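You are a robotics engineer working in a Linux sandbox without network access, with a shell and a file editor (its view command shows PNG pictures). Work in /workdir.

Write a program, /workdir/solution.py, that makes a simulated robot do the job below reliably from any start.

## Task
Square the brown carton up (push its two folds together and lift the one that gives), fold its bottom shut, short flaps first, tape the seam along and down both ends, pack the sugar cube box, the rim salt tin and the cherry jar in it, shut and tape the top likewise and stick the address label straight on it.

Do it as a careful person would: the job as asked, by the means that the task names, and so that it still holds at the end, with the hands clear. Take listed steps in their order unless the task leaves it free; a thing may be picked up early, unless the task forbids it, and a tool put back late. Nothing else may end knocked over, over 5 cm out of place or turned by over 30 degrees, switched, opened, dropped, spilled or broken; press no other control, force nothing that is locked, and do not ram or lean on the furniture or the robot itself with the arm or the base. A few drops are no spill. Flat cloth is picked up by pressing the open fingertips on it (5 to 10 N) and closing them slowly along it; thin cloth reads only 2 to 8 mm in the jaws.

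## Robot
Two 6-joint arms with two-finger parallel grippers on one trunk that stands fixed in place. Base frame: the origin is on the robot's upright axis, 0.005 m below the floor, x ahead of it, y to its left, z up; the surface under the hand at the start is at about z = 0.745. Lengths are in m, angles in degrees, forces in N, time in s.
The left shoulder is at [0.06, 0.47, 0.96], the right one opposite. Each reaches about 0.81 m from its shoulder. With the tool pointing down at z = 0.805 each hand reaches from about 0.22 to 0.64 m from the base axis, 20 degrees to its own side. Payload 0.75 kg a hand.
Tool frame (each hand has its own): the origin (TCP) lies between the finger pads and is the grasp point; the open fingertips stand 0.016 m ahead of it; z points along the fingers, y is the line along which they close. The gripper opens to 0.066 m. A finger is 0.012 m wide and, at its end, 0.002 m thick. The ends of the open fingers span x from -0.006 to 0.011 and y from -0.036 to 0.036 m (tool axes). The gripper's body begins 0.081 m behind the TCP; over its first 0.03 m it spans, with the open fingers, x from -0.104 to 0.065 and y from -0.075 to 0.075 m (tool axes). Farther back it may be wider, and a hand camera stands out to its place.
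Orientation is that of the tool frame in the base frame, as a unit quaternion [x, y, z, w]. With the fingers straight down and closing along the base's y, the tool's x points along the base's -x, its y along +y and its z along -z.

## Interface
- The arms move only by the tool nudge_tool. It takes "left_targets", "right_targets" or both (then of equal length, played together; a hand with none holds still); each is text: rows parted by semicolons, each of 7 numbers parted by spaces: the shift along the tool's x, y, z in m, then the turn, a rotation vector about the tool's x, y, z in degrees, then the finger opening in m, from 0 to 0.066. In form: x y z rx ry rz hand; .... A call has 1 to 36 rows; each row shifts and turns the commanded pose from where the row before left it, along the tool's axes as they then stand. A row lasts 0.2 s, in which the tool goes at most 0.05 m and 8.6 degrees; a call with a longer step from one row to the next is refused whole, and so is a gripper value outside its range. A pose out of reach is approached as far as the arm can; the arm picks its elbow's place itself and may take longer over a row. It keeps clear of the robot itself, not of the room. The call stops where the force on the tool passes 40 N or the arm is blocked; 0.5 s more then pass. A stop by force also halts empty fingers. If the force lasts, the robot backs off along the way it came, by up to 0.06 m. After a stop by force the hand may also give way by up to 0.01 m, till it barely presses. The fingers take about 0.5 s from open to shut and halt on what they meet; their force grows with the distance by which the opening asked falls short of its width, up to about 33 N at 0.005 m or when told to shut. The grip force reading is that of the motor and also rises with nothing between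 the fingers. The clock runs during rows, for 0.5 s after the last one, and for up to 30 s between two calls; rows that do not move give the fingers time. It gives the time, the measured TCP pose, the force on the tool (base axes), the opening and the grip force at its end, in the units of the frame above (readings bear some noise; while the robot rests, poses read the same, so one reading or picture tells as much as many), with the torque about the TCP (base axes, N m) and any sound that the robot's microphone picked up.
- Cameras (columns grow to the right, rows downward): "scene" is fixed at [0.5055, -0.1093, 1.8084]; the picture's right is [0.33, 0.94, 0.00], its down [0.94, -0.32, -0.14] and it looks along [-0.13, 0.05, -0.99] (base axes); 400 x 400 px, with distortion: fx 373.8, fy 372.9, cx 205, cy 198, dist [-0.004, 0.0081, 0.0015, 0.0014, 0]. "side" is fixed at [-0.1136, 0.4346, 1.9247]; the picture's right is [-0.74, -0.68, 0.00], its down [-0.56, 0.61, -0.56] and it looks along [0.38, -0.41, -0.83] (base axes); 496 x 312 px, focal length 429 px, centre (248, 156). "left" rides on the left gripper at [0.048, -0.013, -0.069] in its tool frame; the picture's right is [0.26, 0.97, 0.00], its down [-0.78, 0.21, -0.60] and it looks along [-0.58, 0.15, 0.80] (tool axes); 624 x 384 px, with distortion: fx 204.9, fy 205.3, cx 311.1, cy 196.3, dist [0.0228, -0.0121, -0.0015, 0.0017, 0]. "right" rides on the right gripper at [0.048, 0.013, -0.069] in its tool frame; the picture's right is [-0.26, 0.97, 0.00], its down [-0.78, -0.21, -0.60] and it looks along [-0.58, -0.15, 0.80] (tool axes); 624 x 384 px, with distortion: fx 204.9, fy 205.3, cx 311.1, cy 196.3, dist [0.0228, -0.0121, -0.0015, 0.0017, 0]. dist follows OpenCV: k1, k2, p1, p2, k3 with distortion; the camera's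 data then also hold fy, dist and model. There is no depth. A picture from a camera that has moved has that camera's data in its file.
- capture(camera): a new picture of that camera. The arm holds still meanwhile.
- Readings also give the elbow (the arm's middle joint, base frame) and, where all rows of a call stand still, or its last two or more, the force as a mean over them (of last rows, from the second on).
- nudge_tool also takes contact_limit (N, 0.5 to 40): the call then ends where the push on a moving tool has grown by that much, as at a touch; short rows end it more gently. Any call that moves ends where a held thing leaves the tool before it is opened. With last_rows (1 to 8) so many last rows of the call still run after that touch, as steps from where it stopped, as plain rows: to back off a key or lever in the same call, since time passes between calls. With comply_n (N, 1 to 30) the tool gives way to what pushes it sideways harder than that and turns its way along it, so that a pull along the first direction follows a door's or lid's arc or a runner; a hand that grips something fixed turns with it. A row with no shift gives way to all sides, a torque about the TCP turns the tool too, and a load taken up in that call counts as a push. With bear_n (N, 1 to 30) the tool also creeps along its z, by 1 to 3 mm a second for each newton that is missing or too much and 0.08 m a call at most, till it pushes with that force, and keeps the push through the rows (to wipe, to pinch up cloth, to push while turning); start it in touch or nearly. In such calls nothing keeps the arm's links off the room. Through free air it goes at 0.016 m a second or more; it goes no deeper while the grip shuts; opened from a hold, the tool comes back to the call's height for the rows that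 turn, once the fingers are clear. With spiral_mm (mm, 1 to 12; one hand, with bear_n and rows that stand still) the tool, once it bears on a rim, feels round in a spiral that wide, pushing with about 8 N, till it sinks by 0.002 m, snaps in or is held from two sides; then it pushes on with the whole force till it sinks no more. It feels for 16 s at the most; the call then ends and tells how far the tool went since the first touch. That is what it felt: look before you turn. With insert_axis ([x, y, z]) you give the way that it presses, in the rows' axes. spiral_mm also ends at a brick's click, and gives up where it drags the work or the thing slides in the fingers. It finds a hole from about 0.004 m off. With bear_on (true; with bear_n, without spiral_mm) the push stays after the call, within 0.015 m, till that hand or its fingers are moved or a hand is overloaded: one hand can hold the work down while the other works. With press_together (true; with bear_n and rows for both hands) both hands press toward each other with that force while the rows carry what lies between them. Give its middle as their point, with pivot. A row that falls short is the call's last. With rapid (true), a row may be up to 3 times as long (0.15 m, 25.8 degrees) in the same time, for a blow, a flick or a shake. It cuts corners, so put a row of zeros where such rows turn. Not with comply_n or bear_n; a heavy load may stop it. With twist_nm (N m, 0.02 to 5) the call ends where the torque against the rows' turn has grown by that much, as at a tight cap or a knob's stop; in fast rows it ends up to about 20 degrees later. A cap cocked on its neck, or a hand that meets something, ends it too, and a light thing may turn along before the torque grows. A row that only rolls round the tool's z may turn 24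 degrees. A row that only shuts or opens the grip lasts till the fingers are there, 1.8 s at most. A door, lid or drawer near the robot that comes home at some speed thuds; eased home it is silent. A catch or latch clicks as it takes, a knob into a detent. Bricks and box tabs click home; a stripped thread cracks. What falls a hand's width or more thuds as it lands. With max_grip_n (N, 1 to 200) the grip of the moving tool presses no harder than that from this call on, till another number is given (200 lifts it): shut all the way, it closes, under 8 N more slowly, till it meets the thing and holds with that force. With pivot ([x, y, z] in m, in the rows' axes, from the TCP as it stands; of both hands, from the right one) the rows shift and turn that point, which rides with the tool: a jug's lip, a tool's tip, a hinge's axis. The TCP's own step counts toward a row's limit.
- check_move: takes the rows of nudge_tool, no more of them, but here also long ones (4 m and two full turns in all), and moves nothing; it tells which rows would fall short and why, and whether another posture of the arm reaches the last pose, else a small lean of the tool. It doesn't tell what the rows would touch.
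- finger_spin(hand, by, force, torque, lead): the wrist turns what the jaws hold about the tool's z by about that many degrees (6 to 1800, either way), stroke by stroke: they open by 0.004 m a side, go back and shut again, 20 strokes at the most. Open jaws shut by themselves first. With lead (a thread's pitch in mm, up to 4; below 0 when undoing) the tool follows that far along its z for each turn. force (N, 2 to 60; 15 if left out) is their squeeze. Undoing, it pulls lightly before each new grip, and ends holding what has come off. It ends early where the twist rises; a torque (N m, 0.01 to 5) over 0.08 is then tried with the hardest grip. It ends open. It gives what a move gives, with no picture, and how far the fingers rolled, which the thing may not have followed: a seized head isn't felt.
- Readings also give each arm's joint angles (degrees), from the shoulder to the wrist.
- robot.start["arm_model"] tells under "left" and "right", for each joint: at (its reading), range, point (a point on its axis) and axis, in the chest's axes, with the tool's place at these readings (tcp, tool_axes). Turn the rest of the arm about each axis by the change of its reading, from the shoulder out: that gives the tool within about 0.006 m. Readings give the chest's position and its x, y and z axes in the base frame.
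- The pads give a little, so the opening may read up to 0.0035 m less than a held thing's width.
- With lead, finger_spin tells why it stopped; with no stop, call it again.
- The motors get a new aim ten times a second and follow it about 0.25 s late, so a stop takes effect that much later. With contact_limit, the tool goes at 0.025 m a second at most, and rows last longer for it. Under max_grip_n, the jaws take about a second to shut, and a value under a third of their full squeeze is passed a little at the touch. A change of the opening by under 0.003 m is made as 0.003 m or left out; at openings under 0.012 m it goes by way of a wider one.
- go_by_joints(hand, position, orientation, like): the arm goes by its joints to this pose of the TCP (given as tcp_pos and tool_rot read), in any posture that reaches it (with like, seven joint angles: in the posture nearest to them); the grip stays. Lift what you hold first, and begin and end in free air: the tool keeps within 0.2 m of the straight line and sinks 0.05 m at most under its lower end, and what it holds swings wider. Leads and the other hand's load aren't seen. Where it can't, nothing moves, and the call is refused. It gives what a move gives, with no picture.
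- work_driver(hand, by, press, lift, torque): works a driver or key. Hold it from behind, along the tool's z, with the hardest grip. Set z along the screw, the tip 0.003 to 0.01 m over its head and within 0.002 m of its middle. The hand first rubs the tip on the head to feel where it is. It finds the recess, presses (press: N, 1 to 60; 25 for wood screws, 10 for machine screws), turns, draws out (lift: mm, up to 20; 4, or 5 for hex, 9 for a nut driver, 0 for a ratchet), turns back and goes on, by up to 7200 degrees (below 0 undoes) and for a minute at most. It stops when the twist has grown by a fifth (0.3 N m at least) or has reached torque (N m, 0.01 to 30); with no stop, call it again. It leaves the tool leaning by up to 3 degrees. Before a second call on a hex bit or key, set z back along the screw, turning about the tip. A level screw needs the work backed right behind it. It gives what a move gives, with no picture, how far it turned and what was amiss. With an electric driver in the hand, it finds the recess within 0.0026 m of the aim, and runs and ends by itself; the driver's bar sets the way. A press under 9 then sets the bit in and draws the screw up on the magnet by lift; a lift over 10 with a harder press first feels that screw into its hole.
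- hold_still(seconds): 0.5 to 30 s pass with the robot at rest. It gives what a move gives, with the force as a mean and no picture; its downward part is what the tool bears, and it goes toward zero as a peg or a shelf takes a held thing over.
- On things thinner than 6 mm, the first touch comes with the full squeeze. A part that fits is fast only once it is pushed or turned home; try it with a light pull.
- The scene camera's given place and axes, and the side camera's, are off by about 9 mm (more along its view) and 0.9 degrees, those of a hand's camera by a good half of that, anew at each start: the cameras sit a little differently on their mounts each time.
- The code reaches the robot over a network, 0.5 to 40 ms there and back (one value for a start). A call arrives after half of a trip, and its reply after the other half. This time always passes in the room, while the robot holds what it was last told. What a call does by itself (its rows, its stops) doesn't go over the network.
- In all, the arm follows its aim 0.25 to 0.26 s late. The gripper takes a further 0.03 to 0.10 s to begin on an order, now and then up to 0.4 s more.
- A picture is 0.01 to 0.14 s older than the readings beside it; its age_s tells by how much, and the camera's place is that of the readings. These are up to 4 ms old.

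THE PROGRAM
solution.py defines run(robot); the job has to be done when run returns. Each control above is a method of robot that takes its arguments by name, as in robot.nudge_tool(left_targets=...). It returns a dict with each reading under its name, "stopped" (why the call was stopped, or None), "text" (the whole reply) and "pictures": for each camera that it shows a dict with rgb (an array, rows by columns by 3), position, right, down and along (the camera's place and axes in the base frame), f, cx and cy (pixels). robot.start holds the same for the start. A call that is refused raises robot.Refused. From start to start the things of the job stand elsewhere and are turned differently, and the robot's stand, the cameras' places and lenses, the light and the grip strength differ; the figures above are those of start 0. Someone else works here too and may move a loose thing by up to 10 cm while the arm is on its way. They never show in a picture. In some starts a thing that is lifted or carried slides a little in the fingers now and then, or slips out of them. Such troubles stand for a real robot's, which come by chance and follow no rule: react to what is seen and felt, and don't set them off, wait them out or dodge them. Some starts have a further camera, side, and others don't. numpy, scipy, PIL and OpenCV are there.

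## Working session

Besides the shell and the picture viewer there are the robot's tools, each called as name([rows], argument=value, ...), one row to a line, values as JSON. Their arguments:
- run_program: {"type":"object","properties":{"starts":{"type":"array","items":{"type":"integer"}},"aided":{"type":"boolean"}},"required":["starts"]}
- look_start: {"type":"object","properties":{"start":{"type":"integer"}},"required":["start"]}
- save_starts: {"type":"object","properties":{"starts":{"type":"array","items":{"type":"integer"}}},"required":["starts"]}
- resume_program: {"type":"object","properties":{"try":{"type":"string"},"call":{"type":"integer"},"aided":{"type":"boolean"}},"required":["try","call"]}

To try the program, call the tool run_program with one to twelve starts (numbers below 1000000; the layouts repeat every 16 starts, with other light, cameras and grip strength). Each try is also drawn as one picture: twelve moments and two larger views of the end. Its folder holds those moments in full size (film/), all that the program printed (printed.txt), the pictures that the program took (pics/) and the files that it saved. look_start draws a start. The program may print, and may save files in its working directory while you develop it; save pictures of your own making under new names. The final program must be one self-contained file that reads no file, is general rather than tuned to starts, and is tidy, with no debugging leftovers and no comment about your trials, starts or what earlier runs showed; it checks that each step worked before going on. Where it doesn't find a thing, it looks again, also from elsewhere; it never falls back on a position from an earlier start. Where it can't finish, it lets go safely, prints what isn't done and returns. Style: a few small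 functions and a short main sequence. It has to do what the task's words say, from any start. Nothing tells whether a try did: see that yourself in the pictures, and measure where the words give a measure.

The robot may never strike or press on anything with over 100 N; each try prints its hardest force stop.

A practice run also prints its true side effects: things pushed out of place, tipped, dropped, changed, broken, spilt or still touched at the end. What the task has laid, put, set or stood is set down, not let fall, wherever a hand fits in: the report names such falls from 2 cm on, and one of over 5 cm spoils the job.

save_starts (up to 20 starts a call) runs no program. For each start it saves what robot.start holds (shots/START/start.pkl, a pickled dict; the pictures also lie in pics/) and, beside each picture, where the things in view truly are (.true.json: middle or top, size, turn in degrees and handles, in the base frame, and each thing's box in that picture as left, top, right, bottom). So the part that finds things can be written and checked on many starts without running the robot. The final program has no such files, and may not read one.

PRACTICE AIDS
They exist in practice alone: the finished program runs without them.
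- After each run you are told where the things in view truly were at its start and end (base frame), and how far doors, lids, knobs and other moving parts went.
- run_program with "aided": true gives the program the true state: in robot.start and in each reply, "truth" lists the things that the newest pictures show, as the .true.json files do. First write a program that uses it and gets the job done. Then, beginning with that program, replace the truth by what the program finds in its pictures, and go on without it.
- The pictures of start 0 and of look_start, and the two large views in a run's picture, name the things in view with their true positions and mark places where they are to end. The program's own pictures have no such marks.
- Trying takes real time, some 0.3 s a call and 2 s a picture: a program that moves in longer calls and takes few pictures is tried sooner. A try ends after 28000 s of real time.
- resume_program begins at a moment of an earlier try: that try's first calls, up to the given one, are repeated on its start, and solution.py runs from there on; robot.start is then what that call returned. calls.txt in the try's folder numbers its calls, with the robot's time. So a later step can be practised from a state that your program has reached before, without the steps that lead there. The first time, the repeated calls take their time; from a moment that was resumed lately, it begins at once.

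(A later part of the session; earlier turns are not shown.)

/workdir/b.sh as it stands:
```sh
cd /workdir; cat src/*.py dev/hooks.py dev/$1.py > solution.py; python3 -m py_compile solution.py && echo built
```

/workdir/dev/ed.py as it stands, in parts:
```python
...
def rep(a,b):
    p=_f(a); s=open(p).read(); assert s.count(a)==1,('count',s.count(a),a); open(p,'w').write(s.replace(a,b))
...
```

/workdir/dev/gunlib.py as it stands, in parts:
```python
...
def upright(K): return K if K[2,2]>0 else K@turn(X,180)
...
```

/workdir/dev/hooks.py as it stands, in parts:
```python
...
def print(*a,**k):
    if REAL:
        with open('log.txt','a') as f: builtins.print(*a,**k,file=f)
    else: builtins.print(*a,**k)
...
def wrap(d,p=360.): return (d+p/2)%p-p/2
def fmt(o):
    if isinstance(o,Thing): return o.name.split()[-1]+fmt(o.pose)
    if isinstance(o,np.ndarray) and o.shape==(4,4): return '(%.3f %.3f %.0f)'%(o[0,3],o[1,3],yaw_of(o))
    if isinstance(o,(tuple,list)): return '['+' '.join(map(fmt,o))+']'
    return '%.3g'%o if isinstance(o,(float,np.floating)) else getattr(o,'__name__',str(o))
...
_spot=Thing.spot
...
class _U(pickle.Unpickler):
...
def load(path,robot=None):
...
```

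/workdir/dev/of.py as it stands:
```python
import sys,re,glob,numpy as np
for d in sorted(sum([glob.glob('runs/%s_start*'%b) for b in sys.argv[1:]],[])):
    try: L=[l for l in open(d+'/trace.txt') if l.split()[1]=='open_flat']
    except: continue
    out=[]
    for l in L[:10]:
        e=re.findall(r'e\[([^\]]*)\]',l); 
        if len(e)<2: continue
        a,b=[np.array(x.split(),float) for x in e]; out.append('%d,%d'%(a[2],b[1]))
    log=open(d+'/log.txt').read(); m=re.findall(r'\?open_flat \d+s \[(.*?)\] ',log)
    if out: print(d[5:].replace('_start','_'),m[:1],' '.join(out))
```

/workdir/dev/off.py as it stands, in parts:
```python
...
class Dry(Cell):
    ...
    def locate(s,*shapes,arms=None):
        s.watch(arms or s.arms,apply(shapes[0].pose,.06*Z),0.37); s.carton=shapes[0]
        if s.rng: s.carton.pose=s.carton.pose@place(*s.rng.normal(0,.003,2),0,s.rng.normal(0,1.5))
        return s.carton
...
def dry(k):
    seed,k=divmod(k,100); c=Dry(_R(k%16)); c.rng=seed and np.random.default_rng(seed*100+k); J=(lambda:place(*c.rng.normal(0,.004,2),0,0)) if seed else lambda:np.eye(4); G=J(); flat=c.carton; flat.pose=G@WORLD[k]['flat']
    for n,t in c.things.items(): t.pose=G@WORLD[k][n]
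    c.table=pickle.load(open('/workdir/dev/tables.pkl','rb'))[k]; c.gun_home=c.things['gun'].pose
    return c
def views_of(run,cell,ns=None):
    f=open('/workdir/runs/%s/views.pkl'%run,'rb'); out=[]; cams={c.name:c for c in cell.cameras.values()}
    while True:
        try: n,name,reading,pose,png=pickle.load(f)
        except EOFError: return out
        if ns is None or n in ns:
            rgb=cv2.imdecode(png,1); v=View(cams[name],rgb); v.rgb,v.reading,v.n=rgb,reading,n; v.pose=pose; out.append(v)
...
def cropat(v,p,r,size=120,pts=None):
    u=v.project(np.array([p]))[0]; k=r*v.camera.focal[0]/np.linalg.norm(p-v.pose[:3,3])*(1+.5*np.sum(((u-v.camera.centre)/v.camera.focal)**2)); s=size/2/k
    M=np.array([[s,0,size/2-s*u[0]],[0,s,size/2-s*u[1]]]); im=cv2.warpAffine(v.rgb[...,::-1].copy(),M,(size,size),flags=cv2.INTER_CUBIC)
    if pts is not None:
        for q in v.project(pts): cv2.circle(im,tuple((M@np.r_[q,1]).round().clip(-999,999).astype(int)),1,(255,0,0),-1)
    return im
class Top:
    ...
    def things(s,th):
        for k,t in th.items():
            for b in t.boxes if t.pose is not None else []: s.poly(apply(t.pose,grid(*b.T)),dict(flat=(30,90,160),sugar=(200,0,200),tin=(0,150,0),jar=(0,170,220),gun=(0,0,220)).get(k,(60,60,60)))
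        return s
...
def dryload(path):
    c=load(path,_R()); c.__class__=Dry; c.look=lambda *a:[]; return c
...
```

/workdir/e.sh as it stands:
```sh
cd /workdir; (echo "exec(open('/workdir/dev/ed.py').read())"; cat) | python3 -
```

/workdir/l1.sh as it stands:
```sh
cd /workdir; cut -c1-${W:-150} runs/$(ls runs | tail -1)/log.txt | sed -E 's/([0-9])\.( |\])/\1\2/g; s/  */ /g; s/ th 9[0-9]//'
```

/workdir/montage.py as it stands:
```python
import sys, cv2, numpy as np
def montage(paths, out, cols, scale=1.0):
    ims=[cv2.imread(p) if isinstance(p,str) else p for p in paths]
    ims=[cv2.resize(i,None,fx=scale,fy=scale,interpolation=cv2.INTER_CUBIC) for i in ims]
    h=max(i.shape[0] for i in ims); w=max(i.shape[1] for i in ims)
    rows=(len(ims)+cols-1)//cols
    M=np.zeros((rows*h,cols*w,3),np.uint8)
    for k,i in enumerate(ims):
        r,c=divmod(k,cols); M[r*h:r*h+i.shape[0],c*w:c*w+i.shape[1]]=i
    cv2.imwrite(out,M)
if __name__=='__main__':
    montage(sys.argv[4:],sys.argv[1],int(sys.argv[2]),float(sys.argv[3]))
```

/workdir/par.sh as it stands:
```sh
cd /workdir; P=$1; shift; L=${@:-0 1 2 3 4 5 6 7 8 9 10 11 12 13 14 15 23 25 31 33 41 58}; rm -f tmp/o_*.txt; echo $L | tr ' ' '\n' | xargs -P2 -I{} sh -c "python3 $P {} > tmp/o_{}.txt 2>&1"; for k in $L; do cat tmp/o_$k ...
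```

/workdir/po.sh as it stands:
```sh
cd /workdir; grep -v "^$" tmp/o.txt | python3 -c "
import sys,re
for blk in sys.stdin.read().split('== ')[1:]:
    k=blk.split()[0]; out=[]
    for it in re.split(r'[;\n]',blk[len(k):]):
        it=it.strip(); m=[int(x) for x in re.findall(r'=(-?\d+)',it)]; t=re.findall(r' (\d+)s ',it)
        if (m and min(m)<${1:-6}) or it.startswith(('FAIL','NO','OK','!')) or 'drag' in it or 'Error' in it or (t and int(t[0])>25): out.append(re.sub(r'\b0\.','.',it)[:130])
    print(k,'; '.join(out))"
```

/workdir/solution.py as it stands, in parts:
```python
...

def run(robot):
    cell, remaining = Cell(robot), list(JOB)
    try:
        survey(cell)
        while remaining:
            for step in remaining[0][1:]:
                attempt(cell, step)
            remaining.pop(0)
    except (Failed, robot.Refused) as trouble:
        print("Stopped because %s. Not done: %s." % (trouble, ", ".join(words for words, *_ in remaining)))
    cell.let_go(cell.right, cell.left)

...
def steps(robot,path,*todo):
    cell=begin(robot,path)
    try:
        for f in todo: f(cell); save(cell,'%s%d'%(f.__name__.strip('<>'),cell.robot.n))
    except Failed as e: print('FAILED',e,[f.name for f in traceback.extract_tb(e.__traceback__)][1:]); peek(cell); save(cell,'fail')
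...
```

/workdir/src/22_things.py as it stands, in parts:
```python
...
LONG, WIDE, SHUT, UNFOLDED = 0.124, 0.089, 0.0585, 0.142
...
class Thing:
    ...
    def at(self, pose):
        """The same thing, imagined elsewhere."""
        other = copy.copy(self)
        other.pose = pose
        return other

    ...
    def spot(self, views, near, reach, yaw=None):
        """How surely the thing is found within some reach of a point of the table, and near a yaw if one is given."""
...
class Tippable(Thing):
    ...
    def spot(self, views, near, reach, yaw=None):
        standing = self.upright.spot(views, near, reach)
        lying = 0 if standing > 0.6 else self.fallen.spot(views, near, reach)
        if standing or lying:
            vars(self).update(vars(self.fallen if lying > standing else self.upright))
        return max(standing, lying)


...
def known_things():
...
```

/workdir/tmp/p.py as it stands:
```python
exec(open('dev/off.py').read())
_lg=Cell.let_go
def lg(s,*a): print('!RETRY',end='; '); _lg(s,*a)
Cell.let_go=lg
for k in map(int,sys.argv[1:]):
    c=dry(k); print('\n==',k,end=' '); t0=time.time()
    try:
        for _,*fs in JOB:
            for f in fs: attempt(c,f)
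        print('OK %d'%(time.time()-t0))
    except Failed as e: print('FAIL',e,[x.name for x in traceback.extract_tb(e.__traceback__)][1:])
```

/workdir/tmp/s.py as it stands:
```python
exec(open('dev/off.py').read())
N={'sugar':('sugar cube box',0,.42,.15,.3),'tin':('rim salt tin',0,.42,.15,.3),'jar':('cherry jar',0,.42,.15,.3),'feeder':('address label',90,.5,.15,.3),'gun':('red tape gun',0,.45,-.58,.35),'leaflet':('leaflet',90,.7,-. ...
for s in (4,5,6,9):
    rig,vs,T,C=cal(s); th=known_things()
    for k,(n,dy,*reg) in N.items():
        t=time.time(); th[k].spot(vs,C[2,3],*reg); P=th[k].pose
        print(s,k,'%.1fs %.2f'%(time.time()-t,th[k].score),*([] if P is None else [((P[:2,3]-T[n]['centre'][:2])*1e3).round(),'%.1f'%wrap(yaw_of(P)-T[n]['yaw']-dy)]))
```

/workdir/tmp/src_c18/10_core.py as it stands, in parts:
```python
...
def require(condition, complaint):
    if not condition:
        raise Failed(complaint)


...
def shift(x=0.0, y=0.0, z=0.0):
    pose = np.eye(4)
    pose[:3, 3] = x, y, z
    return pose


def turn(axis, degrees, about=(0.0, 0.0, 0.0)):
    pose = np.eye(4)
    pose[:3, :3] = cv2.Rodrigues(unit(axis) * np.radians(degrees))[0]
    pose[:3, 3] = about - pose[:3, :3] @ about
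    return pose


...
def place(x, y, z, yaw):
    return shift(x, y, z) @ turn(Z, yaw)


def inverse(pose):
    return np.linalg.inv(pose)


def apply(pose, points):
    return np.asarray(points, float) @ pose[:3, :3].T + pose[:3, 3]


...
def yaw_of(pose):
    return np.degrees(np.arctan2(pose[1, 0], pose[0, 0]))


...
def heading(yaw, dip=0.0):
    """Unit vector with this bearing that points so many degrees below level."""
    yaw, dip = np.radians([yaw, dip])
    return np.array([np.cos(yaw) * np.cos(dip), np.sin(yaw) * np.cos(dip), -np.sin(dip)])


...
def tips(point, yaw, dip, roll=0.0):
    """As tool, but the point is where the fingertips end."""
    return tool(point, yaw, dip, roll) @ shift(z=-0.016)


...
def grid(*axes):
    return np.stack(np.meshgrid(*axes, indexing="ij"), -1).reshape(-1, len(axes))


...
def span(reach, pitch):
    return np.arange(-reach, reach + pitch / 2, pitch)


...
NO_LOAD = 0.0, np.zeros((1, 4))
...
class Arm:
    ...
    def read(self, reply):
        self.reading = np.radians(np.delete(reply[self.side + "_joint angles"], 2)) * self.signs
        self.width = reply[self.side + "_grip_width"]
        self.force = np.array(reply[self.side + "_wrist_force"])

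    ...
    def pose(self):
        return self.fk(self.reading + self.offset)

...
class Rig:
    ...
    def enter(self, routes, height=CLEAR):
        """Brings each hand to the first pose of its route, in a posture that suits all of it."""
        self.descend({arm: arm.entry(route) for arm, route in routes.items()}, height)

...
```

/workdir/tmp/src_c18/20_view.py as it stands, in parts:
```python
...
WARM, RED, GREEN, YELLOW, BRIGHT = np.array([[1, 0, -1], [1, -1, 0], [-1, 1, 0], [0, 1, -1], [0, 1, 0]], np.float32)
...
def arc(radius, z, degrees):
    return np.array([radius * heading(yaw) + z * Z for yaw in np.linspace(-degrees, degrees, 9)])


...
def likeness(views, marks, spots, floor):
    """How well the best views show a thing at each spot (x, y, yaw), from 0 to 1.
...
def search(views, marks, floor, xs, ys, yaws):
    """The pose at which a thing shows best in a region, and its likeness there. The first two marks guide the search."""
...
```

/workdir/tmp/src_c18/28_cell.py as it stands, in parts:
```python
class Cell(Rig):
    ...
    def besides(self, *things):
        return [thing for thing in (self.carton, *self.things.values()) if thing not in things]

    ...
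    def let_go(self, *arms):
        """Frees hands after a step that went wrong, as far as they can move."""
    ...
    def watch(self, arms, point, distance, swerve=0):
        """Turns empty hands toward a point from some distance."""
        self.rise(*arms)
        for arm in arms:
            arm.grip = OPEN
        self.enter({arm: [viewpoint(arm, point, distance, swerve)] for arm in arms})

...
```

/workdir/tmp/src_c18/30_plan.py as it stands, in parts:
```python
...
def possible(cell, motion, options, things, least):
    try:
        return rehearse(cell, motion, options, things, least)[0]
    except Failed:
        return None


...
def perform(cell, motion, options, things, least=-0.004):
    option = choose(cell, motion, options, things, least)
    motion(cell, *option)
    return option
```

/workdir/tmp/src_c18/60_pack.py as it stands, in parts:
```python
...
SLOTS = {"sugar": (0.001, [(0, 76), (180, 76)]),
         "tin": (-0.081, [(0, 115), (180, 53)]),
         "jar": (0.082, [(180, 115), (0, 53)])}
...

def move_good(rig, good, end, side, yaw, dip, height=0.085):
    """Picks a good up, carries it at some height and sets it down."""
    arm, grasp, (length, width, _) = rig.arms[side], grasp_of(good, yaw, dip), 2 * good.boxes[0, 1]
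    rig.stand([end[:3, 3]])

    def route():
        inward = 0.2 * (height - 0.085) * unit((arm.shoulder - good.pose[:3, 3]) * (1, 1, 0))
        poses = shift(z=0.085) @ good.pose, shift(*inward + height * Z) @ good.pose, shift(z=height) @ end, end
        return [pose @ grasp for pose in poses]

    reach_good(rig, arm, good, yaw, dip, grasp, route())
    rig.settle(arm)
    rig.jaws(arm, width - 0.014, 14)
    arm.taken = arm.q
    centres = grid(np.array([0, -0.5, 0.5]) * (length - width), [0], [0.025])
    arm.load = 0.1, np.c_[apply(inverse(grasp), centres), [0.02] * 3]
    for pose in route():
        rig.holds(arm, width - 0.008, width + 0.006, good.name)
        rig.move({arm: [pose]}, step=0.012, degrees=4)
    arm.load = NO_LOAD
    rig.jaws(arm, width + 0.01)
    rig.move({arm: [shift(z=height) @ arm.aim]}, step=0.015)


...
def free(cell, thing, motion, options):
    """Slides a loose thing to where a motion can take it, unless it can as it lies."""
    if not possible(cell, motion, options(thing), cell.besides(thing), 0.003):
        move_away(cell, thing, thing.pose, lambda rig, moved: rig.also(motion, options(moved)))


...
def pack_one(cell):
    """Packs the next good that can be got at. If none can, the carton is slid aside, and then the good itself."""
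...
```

```bash
cd /workdir; sh e.sh <<'E'
rep('''arc(0.0225, 0.024, 50)[:, ::-1] + 0.025 * Z, grid([-0.01, 0.005], [-0.014, 0.014], [0.02])''','''arc(0.0225, 0.026, 70)[:, ::-1] + 0.025 * Z, grid([-0.014, 0.004], [-0.012, 0.012], [0.022])''')
rep('''(lid, lid - 0.04 * X, YELLOW, 0.5)''','''(lid, lid - 0.035 * X, YELLOW, 0.5)''')
rep('''(lid - 0.003 * X, lid - 0.009 * X, YELLOW, 0.5)''','''(lid - 0.002 * X, lid - 0.006 * X, YELLOW, 0.4)''')
rep('''(*(grid([0.022, 0.027], [-y, y], [0.025]) for y in (0.019, 0.027)), YELLOW, 0.4)],''','''(*(grid([0.024, 0.028], [-y, y], [0.025]) for y in (0.019, 0.027)), YELLOW, 0.3),
                               (*(grid(span(0.018, 0.012) - 0.006, [-y, y], [0.025]) for y in (0.027, 0.02)), BRIGHT, 0.2)],''')
rep("yaw, min(dip, 90))","yaw, np.clip(dip, 56, 90))")
rep('''    rig.enter({arm: [good.pose @ tips(0.12 * Z - 0.04 * heading(yaw), yaw, np.clip(dip, 56, 90)), good.pose @ hold, *route]})''',
'''    above = tips(0.12 * Z - 0.04 * heading(yaw), yaw, np.clip(dip, 56, 90))
    rig.enter({arm: [good.pose @ above, good.pose @ hold, *route]})''')
rep("0.013 * heading(yaw, dip) * (1, 1, 0)","0.017 * heading(yaw, dip) * (1, 1, 0)")
rep("self.load, self.held, self.taken = NO_LOAD, None, None","self.load, self.cargo, self.held, self.taken = NO_LOAD, None, None, None")
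rep("    arm.taken = arm.q\n","    arm.cargo, arm.taken = good, arm.q\n")
rep("    right.taken = right.q\n","    right.cargo, right.taken = gun, right.q\n")
rep('''def pack(cell, name, least):''','''def stand_up(cell, jar):
    """Sets a fallen jar upright."""
    def ways(jar):
        return [(jar, jar.pose @ place(0, 0, 0.031, by) @ turn(Y, -90) @ shift(z=-0.025), side, yaw, dip)
                for by, side, (yaw, dip) in itertools.product((0, 40, -40, 80, -80), (0, 1), ((180, 38), (0, 130)))]

    free(cell, jar, move_good, ways)
    _, _, side, *_ = perform(cell, move_good, ways(jar), cell.besides(jar))
    cell.find(jar, [], jar.pose[:3, 3], 0.15, [cell.arms[side]])
    require(jar.round, "the jar lies on its side")


def pack(cell, name, least):''')
rep('''    if not possible(cell, move_good, ways(good), things, least):
''','''    if isinstance(good, Tippable) and not good.round:
        stand_up(cell, good)
    if not possible(cell, move_good, ways(good), things, least):
''')
rep('''    names = [name for name in SLOTS if name in cell.things]
''','''    def outside(good):
        return np.any(np.abs((inverse(cell.carton.pose) @ good.pose)[:2, 3]) > (LONG, WIDE))

    names = [name for name in SLOTS if name in cell.things and outside(cell.things[name])]
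''')
rep('''def attempt(cell, step):''','''def recover(cell, arms):
    """Lets go after a mishap, and looks for whatever has slipped out of a hand and for the carton."""
    losses = {arm: np.r_[arm.pose[:2, 3], arm.cargo.pose[2, 3]] for arm in arms if arm.lost_load}
    cell.let_go(*arms)
    require(all(arm.load is NO_LOAD for arm in arms), "a hand cannot set its load down")
    for arm, below in losses.items():
        cell.find(arm.cargo, [], below, 0.2, [arm])
    cell.locate(cell.carton, arms=arms)


def attempt(cell, step):''')
rep('''        arms = [cell.right] if step is tape else cell.arms[::-1]
        cell.let_go(*arms)
        require(all(arm.load is NO_LOAD for arm in arms), "a hand cannot set its load down")
        cell.locate(cell.carton, arms=arms)
    step''','''        recover(cell, [cell.right] if step is tape else cell.arms[::-1])
    step''')
rep("o in (Cell,Arm,Camera,Thing,Carton)","o in (Cell,Arm,Camera,Thing,Carton,Tippable)")
rep('''    for t in cell.besides():
        if t.name in fresh:''','''    for a in cell.arms: a.cargo=getattr(a,'cargo',None)
    if 'jar' in cell.things and not isinstance(cell.things['jar'],Tippable): cell.things['jar']=fresh['cherry jar'].at(cell.things['jar'].pose)
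    for t in cell.besides():
        if t.name in fresh and not isinstance(t,Tippable):''')
E
cat > tmp/a.py <<'E'
exec(open('dev/off.py').read())
import io
for run,p,y0 in (('135_start256/fail774',(.346,.102),141),('135_start264/fail564',(.372,.123),-59)):
  for yaw in y0+np.arange(0,360,45):
    c=dryload(run); J=c.things['jar']; vars(J).update(vars(J.fallen)); J.pose=place(*p,c.carton.pose[2,3],yaw); c.let_go(*c.arms)
    def find(t,v,near,r,arms): P=t.pose; vars(t).update(vars(t.upright)); t.pose=shift(*P[:3,3])
    c.find=find; s=io.StringIO(); t=time.time()
    try:
        with contextlib.redirect_stdout(s): pack_one(c)
        r='ok'
    except Failed as e: r=str(e)
    import re
    print(yaw,r,'%.0fs'%(time.time()-t),re.findall(r'(?:; ?|^)((?:move_good|remove|slide) \d+s[^;]*)',s.getvalue())[:3])
E
python3 tmp/a.py | sed 's/\b0\././g; s/move_good/mg/g' | cut -c1-260
```

```text
141 ok 5s ['mg 0s [jar(.346 .102 141) (.341 .127 101) 0 180 38] joint=8', 'mg 0s [jar(.346 .102 0) (.391 -.286 -114) 1 30 53 .23] ']
186 ok 9s ['remove 0s [mg jar(.346 .102 -174) (.346 .102 156) 0 0 90] ', 'mg 0s [jar(.346 .102 156) (.352 .126 76) 0 180 38] base/r15=9', 'mg 0s [jar(.346 .102 0) (.391 -.286 -114) 1 30 53 .23] ']
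231 ok 5s ['mg 0s [jar(.346 .102 -129) (.346 .077 -89) 0 180 38] ', 'mg 0s [jar(.346 .102 0) (.391 -.286 -114) 1 30 53 .23] ']
276 ok 6s ['remove 0s [mg jar(.346 .102 -84) (.316 .132 -84) 0 0 90] ', 'mg 0s [jar(.316 .132 -84) (.319 .107 -84) 0 0 130] ', 'mg 0s [jar(.316 .132 0) (.391 -.286 -144) 1 60 53 .23] ']
321 ok 6s ['remove 0s [mg jar(.346 .102 -39) (.286 .102 -39) 0 0 90] ', 'mg 0s [jar(.286 .102 -39) (.291 .077 -79) 0 0 130] base/r15=10 box/r30=10', 'mg 0s [jar(.286 .102 0) (.391 -.286 -174) 1 90 53 .23] ']
366 ok 9s ['remove 0s [mg jar(.346 .102 6) (.316 .132 36) 0 0 90] ', 'mg 0s [jar(.316 .132 36) (.336 .147 36) 0 0 130] feeder/r30=9', 'mg 0s [jar(.316 .132 0) (.391 -.286 -144) 1 60 53 .23] ']
411 ok 5s ['remove 0s [mg jar(.346 .102 51) (.316 .102 51) 0 0 90] ', 'mg 0s [jar(.316 .102 51) (.332 .121 51) 0 0 130] ', 'mg 0s [jar(.316 .102 0) (.391 -.286 -144) 1 60 53 .23] ']
456 ok 5s ['mg 0s [jar(.346 .102 96) (.343 .127 96) 0 180 38] ', 'mg 0s [jar(.346 .102 0) (.391 -.286 -114) 1 30 53 .23] ']
-59 ok 4s ['remove 0s [mg jar(.372 .123 -59) (.312 .183 -59) 0 0 75] ', 'mg 0s [jar(.312 .183 -59) (.308 .158 -99) 0 0 130] feeder/r30=6', 'mg 0s [jar(.312 .183 0) (.423 -.234 -136) 1 60 53 .23] ']
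-14 ok 9s ['remove 0s [mg jar(.372 .123 -14) (.342 .213 -14) 0 0 90] ', 'mg 0s [jar(.342 .213 -14) (.366 .207 -14) 0 0 130] feeder/r30=6', 'remove 0s [mg jar(.342 .213 0) (.330 .090 0) 0 0 90] ']
31 ok 7s ['remove 0s [mg jar(.372 .123 31) (.372 .183 31) 0 0 75] ', 'mg 0s [jar(.372 .183 31) (.393 .196 31) 0 180 38] ', 'remove 0s [mg jar(.372 .183 0) (.330 .090 0) 0 0 90] ']
76 ok 1s ['mg 0s [jar(.372 .123 76) (.392 .138 36) 0 180 38] feeder/r14=6', 'mg 0s [jar(.372 .123 0) (.423 -.234 -106) 1 30 53 .23] ']
121 ok 7s ['remove 0s [mg jar(.372 .123 121) (.372 .183 121) 0 180 75] ', 'mg 0s [jar(.372 .183 121) (.391 .199 41) 0 0 130] ', 'remove 0s [mg jar(.372 .183 0) (.330 .090 0) 0 0 90] ']
166 ok 1s ['remove 0s [mg jar(.372 .123 166) (.372 .153 166) 0 0 90] ', 'mg 0s [jar(.372 .153 166) (.362 .130 -114) 0 180 38] ', 'mg 0s [jar(.372 .153 0) (.423 -.234 -136) 1 60 53 .23] ']
211 ok 1s ['mg 0s [jar(.372 .123 -149) (.381 .100 -69) 0 180 38] ', 'mg 0s [jar(.372 .123 0) (.423 -.234 -106) 1 30 53 .23] ']
256 ok 3s ['remove 0s [drag_good jar(.372 .123 -104) (.312 .153 -104) 0 90 90] ', 'mg 0s [jar(.312 .153 -104) (.306 .129 -104) 0 0 130] ', 'mg 0s [jar(.312 .153 0) (.423 -.234 -136) 1 60 53 .23] ']
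```

```bash
cd /workdir; cat > m.sh <<'E'
# m.sh 'RUN/pkl:step,step' ... : one resume program for several starts ([X=extra code])
cd /workdir; python3 - "$@" <<'P' > dev/rg.py
import sys,os
print(os.environ.get('X',''))
print('def A(f):\n    def g(c): attempt(c,f)\n    g.__name__=f.__name__; return g')
print('def run(robot):\n    k=int(os.getcwd().split("start")[1].split("/")[0].split("_")[0])')
for a in sys.argv[1:]:
    p,s=a.split(':'); p=p.replace('_','_start',1); print('    if k==%s: steps(robot,"%s",%s)'%(p.split('start')[1].split('/')[0],p,s))
P
sh b.sh rg
E
ls runs/135_start259/loc* runs/135_start253/loc* | sort -V | grep -E "loc[0-9]{2}\.pkl"; X='def lg(c): c.let_go(c.right,c.left)' sh m.sh 135_256/fail774:lg,'A(pack_one)' 135_264/fail564:lg,'A(pack_one)' 135_249/loc87:square_up 135_259/loc46:square_up 135_253/loc83:square_up; tail -6 solution.py
```

```text
runs/135_start253/loc46.pkl
runs/135_start253/loc84.pkl
runs/135_start259/loc46.pkl
built
    k=int(os.getcwd().split("start")[1].split("/")[0].split("_")[0])
    if k==256: steps(robot,"135_start256/fail774",lg,A(pack_one))
    if k==264: steps(robot,"135_start264/fail564",lg,A(pack_one))
    if k==249: steps(robot,"135_start249/loc87",square_up)
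    if k==259: steps(robot,"135_start259/loc46",square_up)
    if k==253: steps(robot,"135_start253/loc83",square_up)
```

```bash
cd /workdir; X='def lg(c): c.let_go(c.right,c.left)' sh m.sh 135_256/fail774:lg,'A(pack_one)' 135_264/fail564:lg,'A(pack_one)' 135_249/loc87:square_up 135_259/loc46:square_up 135_253/loc84:square_up
```

```text
built
```

resume_program(try="135_start249", call=87, aided=true)

```text
start 249: the program ran to its end; ended at 217 s after 66 calls; force stops 0; side effects: none; picture: runs/139_start249/film.png
truly, at the start (base frame, m): brown carton middle [0.3, -0.178, 0.748], turned -92.0 degrees; sugar cube box middle [0.401, 0.028, 0.763], turned -36.0 degrees; brown carton inside top [0.25, -0.176, 0.835], turned -92.0 degrees; rim salt tin middle [0.372, 0.239, 0.763], turned 69.0 degrees; cherry jar middle [0.399, 0.152, 0.776], turned 46.0 degrees; address label middle [0.538, 0.048, 0.822], turned -91.0 degrees; brown carton left top flap middle [0.396, -0.145, 0.755], turned to 0.0 degrees (shut 90.0, open 0.0); brown carton front top flap middle [0.399, -0.18, 0.748], turned to 0.0 degrees (shut 90.0, open 0.0); brown carton left wall middle [0.301, -0.143, 0.755], turned to 2.0 degrees (shut 90.0, open 0.0); brown carton back top flap middle [0.394, -0.35, 0.758], turned to 0.0 degrees (shut 90.0, open 0.0); brown carton back wall middle [0.295, -0.347, 0.758], turned to 178.0 degrees (shut 90.0, open 0.0); label feeder middle [0.564, 0.047, 0.784], turned -91.0 degrees; brown carton left bottom flap middle [0.206, -0.14, 0.755], turned to 0.0 degrees (shut 90.0, open 0.0); brown carton front bottom flap middle [0.201, -0.175, 0.748], turned to 0.0 degrees (shut 90.0, open 0.0); brown carton back bottom flap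 middle [0.196, -0.345, 0.758], turned to 0.0 degrees (shut 90.0, open 0.0); leaflet middle [0.739, -0.26, 0.879], turned -96.0 degrees
truly, at the end (base frame, m): brown carton middle [0.377, -0.227, 0.748], turned -84.0 degrees; sugar cube box middle [0.401, 0.028, 0.763], turned -36.0 degrees; rim salt tin middle [0.372, 0.239, 0.763], turned 69.0 degrees; cherry jar middle [0.399, 0.152, 0.776], turned 46.0 degrees; address label middle [0.538, 0.048, 0.822], turned -91.0 degrees; brown carton back bottom flap middle [0.281, -0.259, 0.921], turned to 0.0 degrees (shut 90.0, open 0.0); brown carton back wall middle [0.379, -0.249, 0.921], turned to 97.4 degrees (shut 90.0, open 0.0); brown carton left bottom flap middle [0.271, -0.126, 0.835], turned to 0.0 degrees (shut 90.0, open 0.0); brown carton left wall middle [0.366, -0.117, 0.835], turned to 82.6 degrees (shut 90.0, open 0.0); brown carton right bottom flap middle [0.296, -0.369, 0.834], turned to -0.0 degrees (shut 90.0, open 0.0); brown carton back top flap middle [0.478, -0.239, 0.921], turned to 0.0 degrees (shut 90.0, open 0.0); brown carton left top flap middle [0.46, -0.107, 0.835], turned to 0.0 degrees (shut 90.0, open 0.0); brown carton right wall middle [0.39, -0.359, 0.834], turned to 82.6 degrees (shut 90.0, open 0.0); brown carton right top flap middle [0.485, -0.35, 0.834], turned to -0.0 degrees (shut 90.0, open 0.0); brown carton front bottom flap middle [0.279, -0.237, 0.748], turned to 0.0 degrees (shut 90.0, open 0.0); label feeder middle [0.564, 0.047, 0.784], turned -91.0 degrees
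truly, parts that move: brown carton left top flap turns from 90 (shut) to 0 (open) degrees: 0 at the start, 0 to 0 on the way, 0 at the end; brown carton front top flap turns from 90 (shut) to 0 (open) degrees: 0 at the start, 0 to 0 on the way, 0 at the end; brown carton left wall turns from 90 (shut) to 0 (open) degrees: 2 at the start, 2 to 135 on the way, 82.6 at the end; brown carton back top flap turns from 90 (shut) to 0 (open) degrees: 0 at the start, 0 to 0 on the way, 0 at the end; brown carton back wall turns from 90 (shut) to 0 (open) degrees: 178 at the start, 45 to 178 on the way, 97.4 at the end; brown carton left bottom flap turns from 90 (shut) to 0 (open) degrees: 0 at the start, 0 to 0 on the way, 0 at the end; brown carton front bottom flap turns from 90 (shut) to 0 (open) degrees: 0 at the start, 0 to 0 on the way, 0 at the end; brown carton back bottom flap turns from 90 (shut) to 0 (open) degrees: 0 at the start, 0 to 0 on the way, 0 at the end
```

resume_program(try="135_start259", call=46, aided=true)

```text
start 259: the program ran to its end; ended at 167 s after 64 calls; force stops 0; side effects: none; picture: runs/140_start259/film.png
truly, at the start (base frame, m): sugar cube box middle [0.329, 0.063, 0.756], turned 62.0 degrees; brown carton inside top [0.328, -0.18, 0.827], turned -68.0 degrees; rim salt tin middle [0.456, 0.11, 0.756], turned 39.0 degrees; cherry jar middle [0.566, 0.242, 0.769], turned 96.0 degrees; address label middle [0.573, 0.068, 0.814], turned -73.0 degrees; brown carton left wall middle [0.361, -0.129, 0.747], turned to 2.0 degrees (shut 90.0, open 0.0); brown carton left top flap middle [0.449, -0.094, 0.747], turned to 0.0 degrees (shut 90.0, open 0.0); brown carton left bottom flap middle [0.273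, -0.164, 0.747], turned to 0.0 degrees (shut 90.0, open 0.0); brown carton front top flap middle [0.466, -0.125, 0.741], turned to 0.0 degrees (shut 90.0, open 0.0); brown carton front bottom flap middle [0.282, -0.198, 0.741], turned to 0.0 degrees (shut 90.0, open 0.0); brown carton back wall middle [0.437, -0.319, 0.75], turned to 178.0 degrees (shut 90.0, open 0.0); brown carton back top flap middle [0.529, -0.283, 0.75], turned to 0.0 degrees (shut 90.0, open 0.0); brown carton back bottom flap middle [0.345, -0.356, 0.75], turned to 0.0 degrees (shut 90.0, open 0.0); label feeder middle [0.597, 0.076, 0.776], turned -73.0 degrees; leaflet middle [0.762, -0.249, 0.871], turned -103.0 degrees
truly, at the end (base frame, m): brown carton middle [0.389, -0.203, 0.741], turned -67.0 degrees; sugar cube box middle [0.329, 0.063, 0.756], turned 62.0 degrees; rim salt tin middle [0.456, 0.11, 0.756], turned 39.0 degrees; cherry jar middle [0.566, 0.242, 0.769], turned 96.0 degrees; address label middle [0.573, 0.068, 0.814], turned -73.0 degrees; brown carton back bottom flap middle [0.307, -0.262, 0.913], turned to 0.0 degrees (shut 90.0, open 0.0); brown carton back wall middle [0.398, -0.223, 0.913], turned to 97.5 degrees (shut 90.0, open 0.0); brown carton left wall middle [0.345, -0.101, 0.827], turned to 82.5 degrees (shut 90.0, open 0.0); brown carton left bottom flap middle [0.258, -0.139, 0.827], turned to -0.0 degrees (shut 90.0, open 0.0); brown carton right bottom flap middle [0.355, -0.362, 0.826], turned to -0.0 degrees (shut 90.0, open 0.0); brown carton left top flap middle [0.432, -0.063, 0.827], turned to 0.0 degrees (shut 90.0, open 0.0); brown carton back top flap middle [0.488, -0.184, 0.913], turned to 0.0 degrees (shut 90.0, open 0.0); brown carton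 right wall middle [0.442, -0.325, 0.827], turned to 82.5 degrees (shut 90.0, open 0.0); brown carton front bottom flap middle [0.298, -0.242, 0.741], turned to 0.0 degrees (shut 90.0, open 0.0); brown carton right top flap middle [0.529, -0.287, 0.826], turned to -0.0 degrees (shut 90.0, open 0.0); brown carton front top flap middle [0.48, -0.164, 0.741], turned to 0.8 degrees (shut 90.0, open 0.0)
truly, parts that move: brown carton left wall turns from 90 (shut) to 0 (open) degrees: 2 at the start, 2 to 135 on the way, 82.5 at the end; brown carton left top flap turns from 90 (shut) to 0 (open) degrees: 0 at the start, 0 to 0 on the way, 0 at the end; brown carton left bottom flap turns from 90 (shut) to 0 (open) degrees: 0 at the start, 0 to 0 on the way, -0 at the end; brown carton front top flap turns from 90 (shut) to 0 (open) degrees: 0 at the start, 0 to 0.8 on the way, 0.8 at the end; brown carton front bottom flap turns from 90 (shut) to 0 (open) degrees: 0 at the start, 0 to 0 on the way, 0 at the end; brown carton back wall turns from 90 (shut) to 0 (open) degrees: 178 at the start, 45 to 178 on the way, 97.5 at the end; brown carton back top flap turns from 90 (shut) to 0 (open) degrees: 0 at the start, 0 to 0 on the way, 0 at the end; brown carton back bottom flap turns from 90 (shut) to 0 (open) degrees: 0 at the start, 0 to 0 on the way, 0 at the end
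```

resume_program(try="135_start264", call=564, aided=true)

```text
start 264: the program ran to its end; ended at 1192 s after 111 calls; force stops 0; side effects: none; picture: runs/141_start264/film.png
truly, at the start (base frame, m): brown carton middle [0.444, -0.218, 0.736], turned -76.0 degrees; sugar cube box middle [0.275, 0.048, 0.751], turned 111.0 degrees; brown carton inside top [0.396, -0.23, 0.823], turned -76.0 degrees; rim salt tin middle [0.368, 0.016, 0.751], turned 179.0 degrees; cherry jar middle [0.333, 0.169, 0.764], turned -142.0 degrees; address label middle [0.481, 0.074, 0.809], turned -76.0 degrees; label feeder middle [0.506, 0.08, 0.772], turned -76.0 degrees; brown carton left bottom flap middle [0.344, -0.207, 0.743], turned to 0.0 degrees (shut 90.0, open 0.0); brown carton front bottom flap middle [0.348, -0.242, 0.736], turned to 0.0 degrees (shut 90.0, open 0.0); brown carton left wall middle [0.436, -0.184, 0.743], turned to 2.0 degrees (shut 90.0, open 0.0); brown carton back bottom flap middle [0.389, -0.407, 0.746], turned to 0.0 degrees (shut 90.0, open 0.0); brown carton back wall middle [0.485, -0.383, 0.746], turned to 178.0 degrees (shut 90.0, open 0.0); brown carton right bottom flap middle [0.401, -0.44, 0.739], turned to -0.0 degrees (shut 90.0, open 0.0); brown carton right wall middle [0.493, -0.417, 0.739], turned to 2.0 degrees (shut 90.0, open 0.0); brown carton left top flap middle [0.528, -0.161, 0.743], turned to 0.0 degrees (shut 90.0, open 0.0); brown carton front top flap middle [0.54, -0.195, 0.736], turned to 0.0 degrees (shut 90.0, open 0.0)
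truly, at the end (base frame, m): brown carton middle [0.484, -0.135, 0.792], turned -75.0 degrees; sugar cube box middle [0.408, -0.157, 0.758], turned -74.0 degrees; cherry jar middle [0.42, -0.236, 0.771], turned -5.0 degrees; address label middle [0.481, 0.074, 0.809], turned -76.0 degrees; brown carton left top flap middle [0.368, -0.036, 0.887], turned to 0.0 degrees (shut 90.0, open 0.0); brown carton back top flap middle [0.315, -0.173, 0.89], turned to 1.1 degrees (shut 90.0, open 0.0); brown carton right top flap middle [0.43, -0.272, 0.887], turned to -0.0 degrees (shut 90.0, open 0.0); brown carton left wall middle [0.368, -0.036, 0.792], turned to 92.0 degrees (shut 90.0, open 0.0); brown carton front top flap middle [0.484, -0.135, 0.89], turned to -0.7 degrees (shut 90.0, open 0.0); brown carton back wall middle [0.314, -0.173, 0.792], turned to 88.0 degrees (shut 90.0, open 0.0); brown carton right wall middle [0.429, -0.272, 0.792], turned to 92.0 degrees (shut 90.0, open 0.0); label feeder middle [0.506, 0.08, 0.772], turned -76.0 degrees; brown carton back bottom flap middle [0.356, -0.162, 0.736], turned to 90.1 degrees (shut 90.0, open 0.0); brown carton right bottom flap middle [0.42, -0.23, 0.74], turned to 89.9 degrees (shut 90.0, open 0.0); brown carton front bottom flap middle [0.442, -0.146, 0.736], turned to 90.1 degrees (shut 90.0, open 0.0)
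truly, parts that move: brown carton left bottom flap turns from 90 (shut) to 0 (open) degrees: 0 at the start, 0 to 107.9 on the way, 89.9 at the end; brown carton front bottom flap turns from 90 (shut) to 0 (open) degrees: 0 at the start, 0 to 90.3 on the way, 90.1 at the end; brown carton left wall turns from 90 (shut) to 0 (open) degrees: 2 at the start, 2 to 135 on the way, 92 at the end; brown carton back bottom flap turns from 90 (shut) to 0 (open) degrees: 0 at the start, -0.1 to 90.3 on the way, 90.1 at the end; brown carton back wall turns from 90 (shut) to 0 (open) degrees: 178 at the start, 45 to 178 on the way, 88 at the end; brown carton right bottom flap turns from 90 (shut) to 0 (open) degrees: -0 at the start, -0 to 108.8 on the way, 89.9 at the end; brown carton right wall turns from 90 (shut) to 0 (open) degrees: 2 at the start, 2 to 135 on the way, 92 at the end; brown carton left top flap turns from 90 (shut) to 0 (open) degrees: 0 at the start, 0 to 0 on the way, 0 at the end
```

```bash
cd /workdir; python3 dev/of.py 139 140; grep -h "LOC\|FAILED" runs/139*/log.txt runs/140*/log.txt | cut -c1-150; sh l1.sh
```

```text
139_249 ['(0.376 -0.178 6) 0 0.06'] 1,-3 1,-2 -1,-3 -1,-2 -4,-3 -3,-4 -6,-2 -6,-1 -6,-1 -4,-2
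140_259 ['(0.379 -0.160 22) 0.025 0.06'] 2,-4 0,-4 -2,-2 -4,-4 -5,-3 -5,-2 -9,-3 -9,-2 -7,-3 -5,-3
#96 LOC (0.376 -0.178 6) moved (-0.001 0.000 -0) skew 0 hits [264] err [-0.  0. -1.] yaw 0.2 th 2 fl 0 ? 0 0 | 0 ? 0 0
#153 LOC (0.380 -0.237 -85) moved (0.008 -0.002 -1) skew 7 hits [191, 65] err [ 1. -2. -1.] yaw 0.6 roll 90 tilt -0.0 th 83 fl 0 0 0 0 | 0 0 0 0
#55 LOC (0.379 -0.160 22) moved (0.000 -0.001 -0) skew 0 hits [269] err [-5.  0. -3.] yaw 0.1 th 2 fl 0 ? 0 0 | 0 ? 0 ?
#110 LOC (0.399 -0.211 -67) moved (0.003 -0.000 2) skew 7 hits [206, 49] err [-0. -6. -4.] yaw -0.1 roll 90 tilt -0.0 th 82 fl 0 0 0 0 | 0 0 0 0
SAVED lg572 @ 572 t 1014 real 1125
 ?move_good 0s [jar(0.332 0.165 0) (0.423 -0.234 -136) 1 60 53 0.23] room 12; plan move_good 0s room 12 [jar(0.332 0.165 0) (0.423 -0.234 -136) 1 60 5
 spot jar 0.13 NO
 spot jar 0.51 (0.351 0.114 -71) [-4 3] 90
 spot jar 0.18 NO
 spot jar 0.32 (0.351 0.112 -69) [-4 1] 92
#603 LOC (0.398 -0.155 -76) moved (0.000 -0.005 0) skew 2 hits [230] err [-1 1 -4] yaw 0.5 roll 180 tilt 0.0 fl 89 89 90 90 | 0 0 0 1
 ?move_good 0s no; plan move_it_away 2s room 12 [(0.291 0.172 -69)]
 plan remove 0s room 12 [move_good jar(0.351 0.112 -69) (0.291 0.172 -69) 0 0 90]
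 spot jar 0.24 NO
 spot jar 0.36 (0.358 0.112 -76) [3 1] 85
#620 left jar [-6 -0 -6] yaw -85 w 59.8 66.1
 plan move_good 0s room 15 [jar(0.291 0.172 -69) (0.283 0.148 -109) 0 0 130]
 spot jar 0.24 NO
 spot jar 0.40 (0.292 0.180 -68) [3 3] 86
#641 left jar [-5 3 -6] yaw -91 w 59.8 66.1
 spot jar 0.42 (0.285 0.169 0) [-7 4] 
 spot jar 0.16 NO
 ?move_good 0s [jar(0.285 0.169 0) (0.418 -0.235 -166) 1 90 53 0.23] room 12; plan move_good 0s room 12 [jar(0.285 0.169 0) (0.418 -0.235 -166) 1 90 5
 spot jar 0.82 (0.291 0.163 0) [-1 -2] 
#666 left jar [-1 2 -6] yaw 161 w 65.8 59.8
#675 LOC (0.397 -0.155 -76) moved (-0.001 -0.001 -1) skew 1 hits [224] err [-1 2 -4] yaw 1.0 roll -180 tilt -0.0 fl ? 89 90 90 | 0 0 0 1
SAVED pack_one675 @ 675 t 1192 real 1321
```

```bash
cd /workdir; cat > tmp/a.py <<'E'
exec(open('dev/off.py').read())
c=dryload('141_start264/pack_one675'); vs=views_of('141_start264',c,range(573,635)); F=known_things()['jar'].fallen; ims=[]
for v in vs:
    p=np.array([.355,.111,c.carton.pose[2,3]]) if v.n<620 else np.array([.289,.177,c.carton.pose[2,3]])
    s=_spot(F,[v],p,.03)
    if s: print(v.n,v.camera.name,'%.2f'%s,fmt(F.pose),[round(float(likeness([v],[m],np.array([[*F.pose[:2,3],yaw_of(F.pose)]]),p[2])[0]),2) for m in F.marks]); ims.append(cropat(v,p+.025*Z,.05,200))
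cv2.imwrite('tmp/m.png',np.hstack(ims))
E
python3 tmp/a.py
```

```text
579 right 0.52 (0.352 0.112 -70) [0.89, 0.17, 0.88, 0.5, 0.56]
585 right 0.51 (0.350 0.112 -64) [0.74, 0.32, 0.35, 0.84, 0.49]
610 left 0.35 (0.356 0.113 -81) [0.75, 0.19, 0.15, 0.63, 0.42]
631 left 0.37 (0.290 0.182 -75) [0.77, 0.16, 0.2, 0.58, 0.49]
```

View /workdir/tmp/m.png

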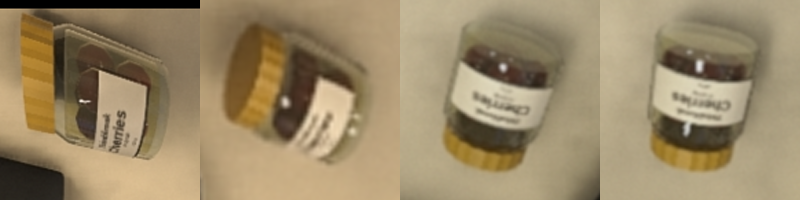

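```bash
cd /workdir; sh e.sh <<'E'
rep("lid, cherries = ","lid, glass = ")
rep("grid([-0.014, 0.004], [-0.012, 0.012], [0.022])","grid([-0.018, 0.012], [-0.013, 0.013], [0.028])")
rep("(cherries, cherries * (1, 3.5, 1), RED, 0.25)","(glass * (1, 3.5, 1), glass, BRIGHT, 0.3)")
rep("(lid - 0.002 * X, lid - 0.006 * X, YELLOW, 0.4)","(lid - 0.002 * X, lid - 0.006 * X, WARM + BRIGHT, 0.7)")
rep("cell.find(arm.cargo, [], below, 0.2, [arm])","cell.find(arm.cargo, [], below, 0.2, arms)")
rep('''    _, _, side, *_ = perform(cell, move_good, ways(jar), cell.besides(jar))
    cell.find(jar, [], jar.pose[:3, 3], 0.15, [cell.arms[side]])''','''    perform(cell, move_good, ways(jar), cell.besides(jar))
    cell.find(jar, [], jar.pose[:3, 3], 0.15, cell.arms)''')
E
python3 tmp/a.py;  cat > tmp/a2.py <<'E'
exec(open('dev/off.py').read())
D=[]
for run,p,n0,yaw in (('135_start256',(.346,.102,.773),725,141),('135_start264',(.372,.123,.757),515,-59)):
    f=sorted(glob.glob('runs/%s/fail*.pkl'%run))[-1]; c=_U(open(f,'rb')).load()[2]; D.append((views_of(run,c,range(n0,n0+75)),np.array([p[0]+.02,p[1]-.01,c.carton.pose[2,3]]),p,yaw))
F=known_things()['jar'].fallen; o=[]
for vs,near,p,yaw in D:
    for S in ([3],[4],[6],[8],[13],[4,5],[3,4,5],[4,5,6,7]):
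        s=_spot(F,[vs[i] for i in S],near,.2 if len(S)>1 else .06); o.append((search.score,wrap(yaw_of(F.pose)-yaw),apply(inverse(F.pose),p)[1]*1e3))
o=np.array(o); print('sc',(o[:,0]*10).round().astype(int),'yaw',o[:,1].round().astype(int),'y rms %.1f'%o[:,2].std())
# false positives: upright jar in single views and no jar at all
for run in ('135_start244','135_start253','135_start255','135_start263','135_start266'):
    c=dryload(run+'/survey37'); J=c.things['jar']; P=J.pose[:3,3]; vs=views_of(run,c); o=[]
    for v in vs[18:75]:
        u=_spot(J.upright,[v],P,.06); l=_spot(F,[v],P,.06)
        if l: o.append('%d%s %.2f/%.2f'%(v.n,v.camera.name[0],u,l))
    print(run,o)
# reach of both arms when looking at goods
c=dry(4)
for p in ((.3,.3),(.55,.25),(.25,.1),(.45,.35),(.3,-.1)):
    try: c.watch(c.arms,np.r_[p,.74],.36); print(p,'ok',end=' ')
    except Failed as e: print(p,e,end=' ')
E
python3 tmp/a2.py
```

```text
579 right 0.64 (0.354 0.115 -66) [0.52, 0.72, 0.57, 0.65, 0.78]
585 right 0.64 (0.350 0.112 -63) [0.72, 0.73, 0.46, 0.87, 0.52]
610 left 0.51 (0.357 0.113 -82) [0.74, 0.71, 0.25, 0.63, 0.42]
631 left 0.57 (0.290 0.182 -77) [0.77, 0.67, 0.37, 0.59, 0.55]
sc [4 6 6 6 4 6 5 6 7 6 7 6 7 3 4 4] yaw [ 4  4 -2 -1  2 -1 -4 -3 -1 19  6  0 -1 20  5  6] y rms 5.5
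135_start244 ['44l 0.89/0.46', '45r 0.74/0.40', '82l 0.89/0.44', '83r 0.71/0.46', '139r 0.00/0.35', '172l 0.73/0.34', '189l 0.76/0.37', '206l 0.71/0.39', '234l 0.71/0.41', '269r 0.00/0.30', '328l 0.63/0.32', '329r 0.42/0.58', '359l 0.89/0.48', '390l 0.89/0.48', '422l 0.89/0.48', '431l 0.77/0.62', '457r 0.65/0.57', '474l 0.89/0.46', '483l 0.69/0.42', '504r 0.67/0.58', '521l 0.89/0.45', '530l 0.62/0.49']
135_start253 ['45r 0.67/0.32', '46s 0.00/0.31', '138r 0.67/0.31', '139s 0.00/0.31', '169r 0.66/0.30', '170s 0.00/0.34', '186r 0.68/0.32', '187s 0.00/0.38', '203r 0.66/0.31', '204s 0.00/0.37', '263r 0.64/0.55', '264s 0.00/0.31', '335r 0.66/0.31', '365s 0.00/0.37', '392r 0.65/0.31', '393s 0.00/0.40', '423s 0.00/0.45', '430l 0.62/0.39', '451r 0.79/0.43', '487r 0.65/0.30', '489s 0.00/0.38', '496l 0.91/0.51', '517r 0.80/0.43', '536s 0.00/0.40', '543l 0.88/0.49', '564r 0.00/0.39']
135_start255 ['45r 0.60/0.39', '46s 0.72/0.48', '88r 0.58/0.49', '89s 0.00/0.41', '148r 0.00/0.34', '149s 0.00/0.38', '156l 0.90/0.52', '201r 0.61/0.35', '202s 0.00/0.44', '218r 0.62/0.35', '219s 0.00/0.43', '235r 0.60/0.33', '236s 0.00/0.45', '262r 0.60/0.34', '263s 0.00/0.43', '296r 0.60/0.34', '297s 0.00/0.45', '368r 0.65/0.38', '398r 0.58/0.37', '429r 0.52/0.40', '476r 0.57/0.35', '484r 0.85/0.53']
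135_start263 ['44l 0.81/0.39', '45r 0.70/0.40', '46s 0.71/0.39', '53l 0.00/0.31', '74l 0.88/0.50', '313s 0.00/0.32', '498l 0.46/0.34', '531l 0.47/0.35']
135_start266 ['140r 0.74/0.37', '148r 0.00/0.38', '347r 0.50/0.43', '355l 0.62/0.49', '378l 0.85/0.49', '420r 0.00/0.33', '459l 0.72/0.70', '480r 0.70/0.50', '507r 0.61/0.52', '513r 0.71/0.35', '539l 0.00/0.40', '560r 0.31/0.47', '587r 0.76/0.48', '605r 0.00/0.36']
(0.3, 0.3) ok (0.55, 0.25) ok (0.25, 0.1) ok (0.45, 0.35) ok !ARMS ('descend', 413) 11; (0.3, -0.1) ok 
```

```bash
cd /workdir; sh e.sh <<'E'
rep("glass, BRIGHT, 0.3)","glass, BRIGHT, 0.2)")
rep("lid - 0.006 * X, WARM + BRIGHT, 0.7)","lid - 0.006 * X, YELLOW, 0.3)")
rep("(0.018, 12))","(0.018, 16))")
rep('''        standing = self.upright.spot(views, near, reach)
''','''        if yaw is not None:
            return super().spot(views, near, reach, yaw)
        standing = self.upright.spot(views, near, reach)
''')
E
python3 tmp/a.py; sed -i '/^# false/,$d' tmp/a2.py; python3 tmp/a2.py; awk 'length>124{print FILENAME": "FNR}' src/*.py; sh par.sh tmp/p.py > tmp/o.txt 2>&1 & sleep 560; sh po.sh -1 | cut -c1-200
```

```text
579 right 0.67 (0.352 0.113 -72) [0.9, 0.56, 0.96, 0.49, 0.57]
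585 right 0.65 (0.356 0.112 -75) [0.72, 0.62, 0.46, 0.9, 0.6]
610 left 0.50 (0.356 0.113 -81) [0.74, 0.75, 0.2, 0.66, 0.41]
631 left 0.56 (0.290 0.183 -77) [0.77, 0.71, 0.31, 0.58, 0.55]
sc [5 6 5 7 5 5 4 5 7 7 7 6 7 3 5 4] yaw [ 2  3 10  0  3 -2 -4 -3 -1 13 -6  3  0 13  1  6] y rms 4.9
```

```bash
cd /workdir; while pgrep -f tmp/p.py >/dev/null; do sleep 5; done; sh po.sh -1 | cut -c1-200; sh b.sh rr
```

```text
0 NO move_it_away [(.300 .030 90)] move_good=-6 remove=-2; NO move_it_away [(.300 .030 90)] move_good=-6 remove=-2; NO move_it_away [(.300 .030 90)] move_good=-6 remove=-2; OK 66
1 remove 0s [drag_good box(.223 .058 -87) (.300 .030 -90) 0 270 83]; OK 57
2 OK 22
3 OK 59
4 NO move_it_away [(.300 .030 90)] remove=-14 move_good=-13 tin/box=0; OK 51
5 OK 25
6 ?work_on_the_carton 26s no; OK 70
7 NO move_it_away [(.300 .030 90)] table=-21 move_good=-15; NO move_it_away [(.300 .030 90)] table=-21 move_good=-15; NO move_it_away [(.300 .030 90)] table=-21 move_good=-15; OK 36
8 remove 0s [drag_good box(.275 .048 111) (.270 .090 90) 0 90 90]; OK 58
9 OK 43
10 ?work_on_the_carton 28s [(.320 -.255 -82) 1] crease_short_flaps=7 roll_over=7; NO move_it_away [(.300 .030 90)] move_good=-3 tin/box=0 remove=0; remove 0s [drag_good box(.253 .182 -98) (.300 .060 -
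11 OK 31
12 OK 22
13 NO move_it_away [(.300 .030 90)] move_good=-31 remove=-14 carton/box=-8; NO move_it_away [(.300 .030 0)] move_good=-14 remove=-9 box/box=0 carton/box=9; NO move_it_away [(.300 .030 0)] move_good=-1
14 ?stand_it_up 104s no; remove 0s [drag_good box(.240 .155 -91) (.270 .120 -90) 0 90 90] base/r15=9; OK 159
15 NO move_it_away [(.300 .030 90)] move_good=-14 remove=-2; NO move_it_away [(.300 .030 90)] move_good=-14 remove=-2; remove 0s [drag_good box(.459 .177 112) (.300 .090 90) 0 270 83]; OK 45
23 ?work_on_the_carton 28s [(.320 -.255 -82) 1] crease_short_flaps=6 roll_over=7; OK 53
25 OK 37
31 ?stand_it_up 97s no; NO move_it_away [(.300 .030 90)] table=-28 move_good=-15 remove=-14; NO move_it_away [(.300 .030 90)] table=-28 move_good=-15 remove=-14; NO move_it_away [(.300 .030 90)] table
33 OK 25
41 !ARMS ('run_tape', 117) 6; !ARMS ('run_tape', 118) 9; OK 30
58 OK 61
built
```

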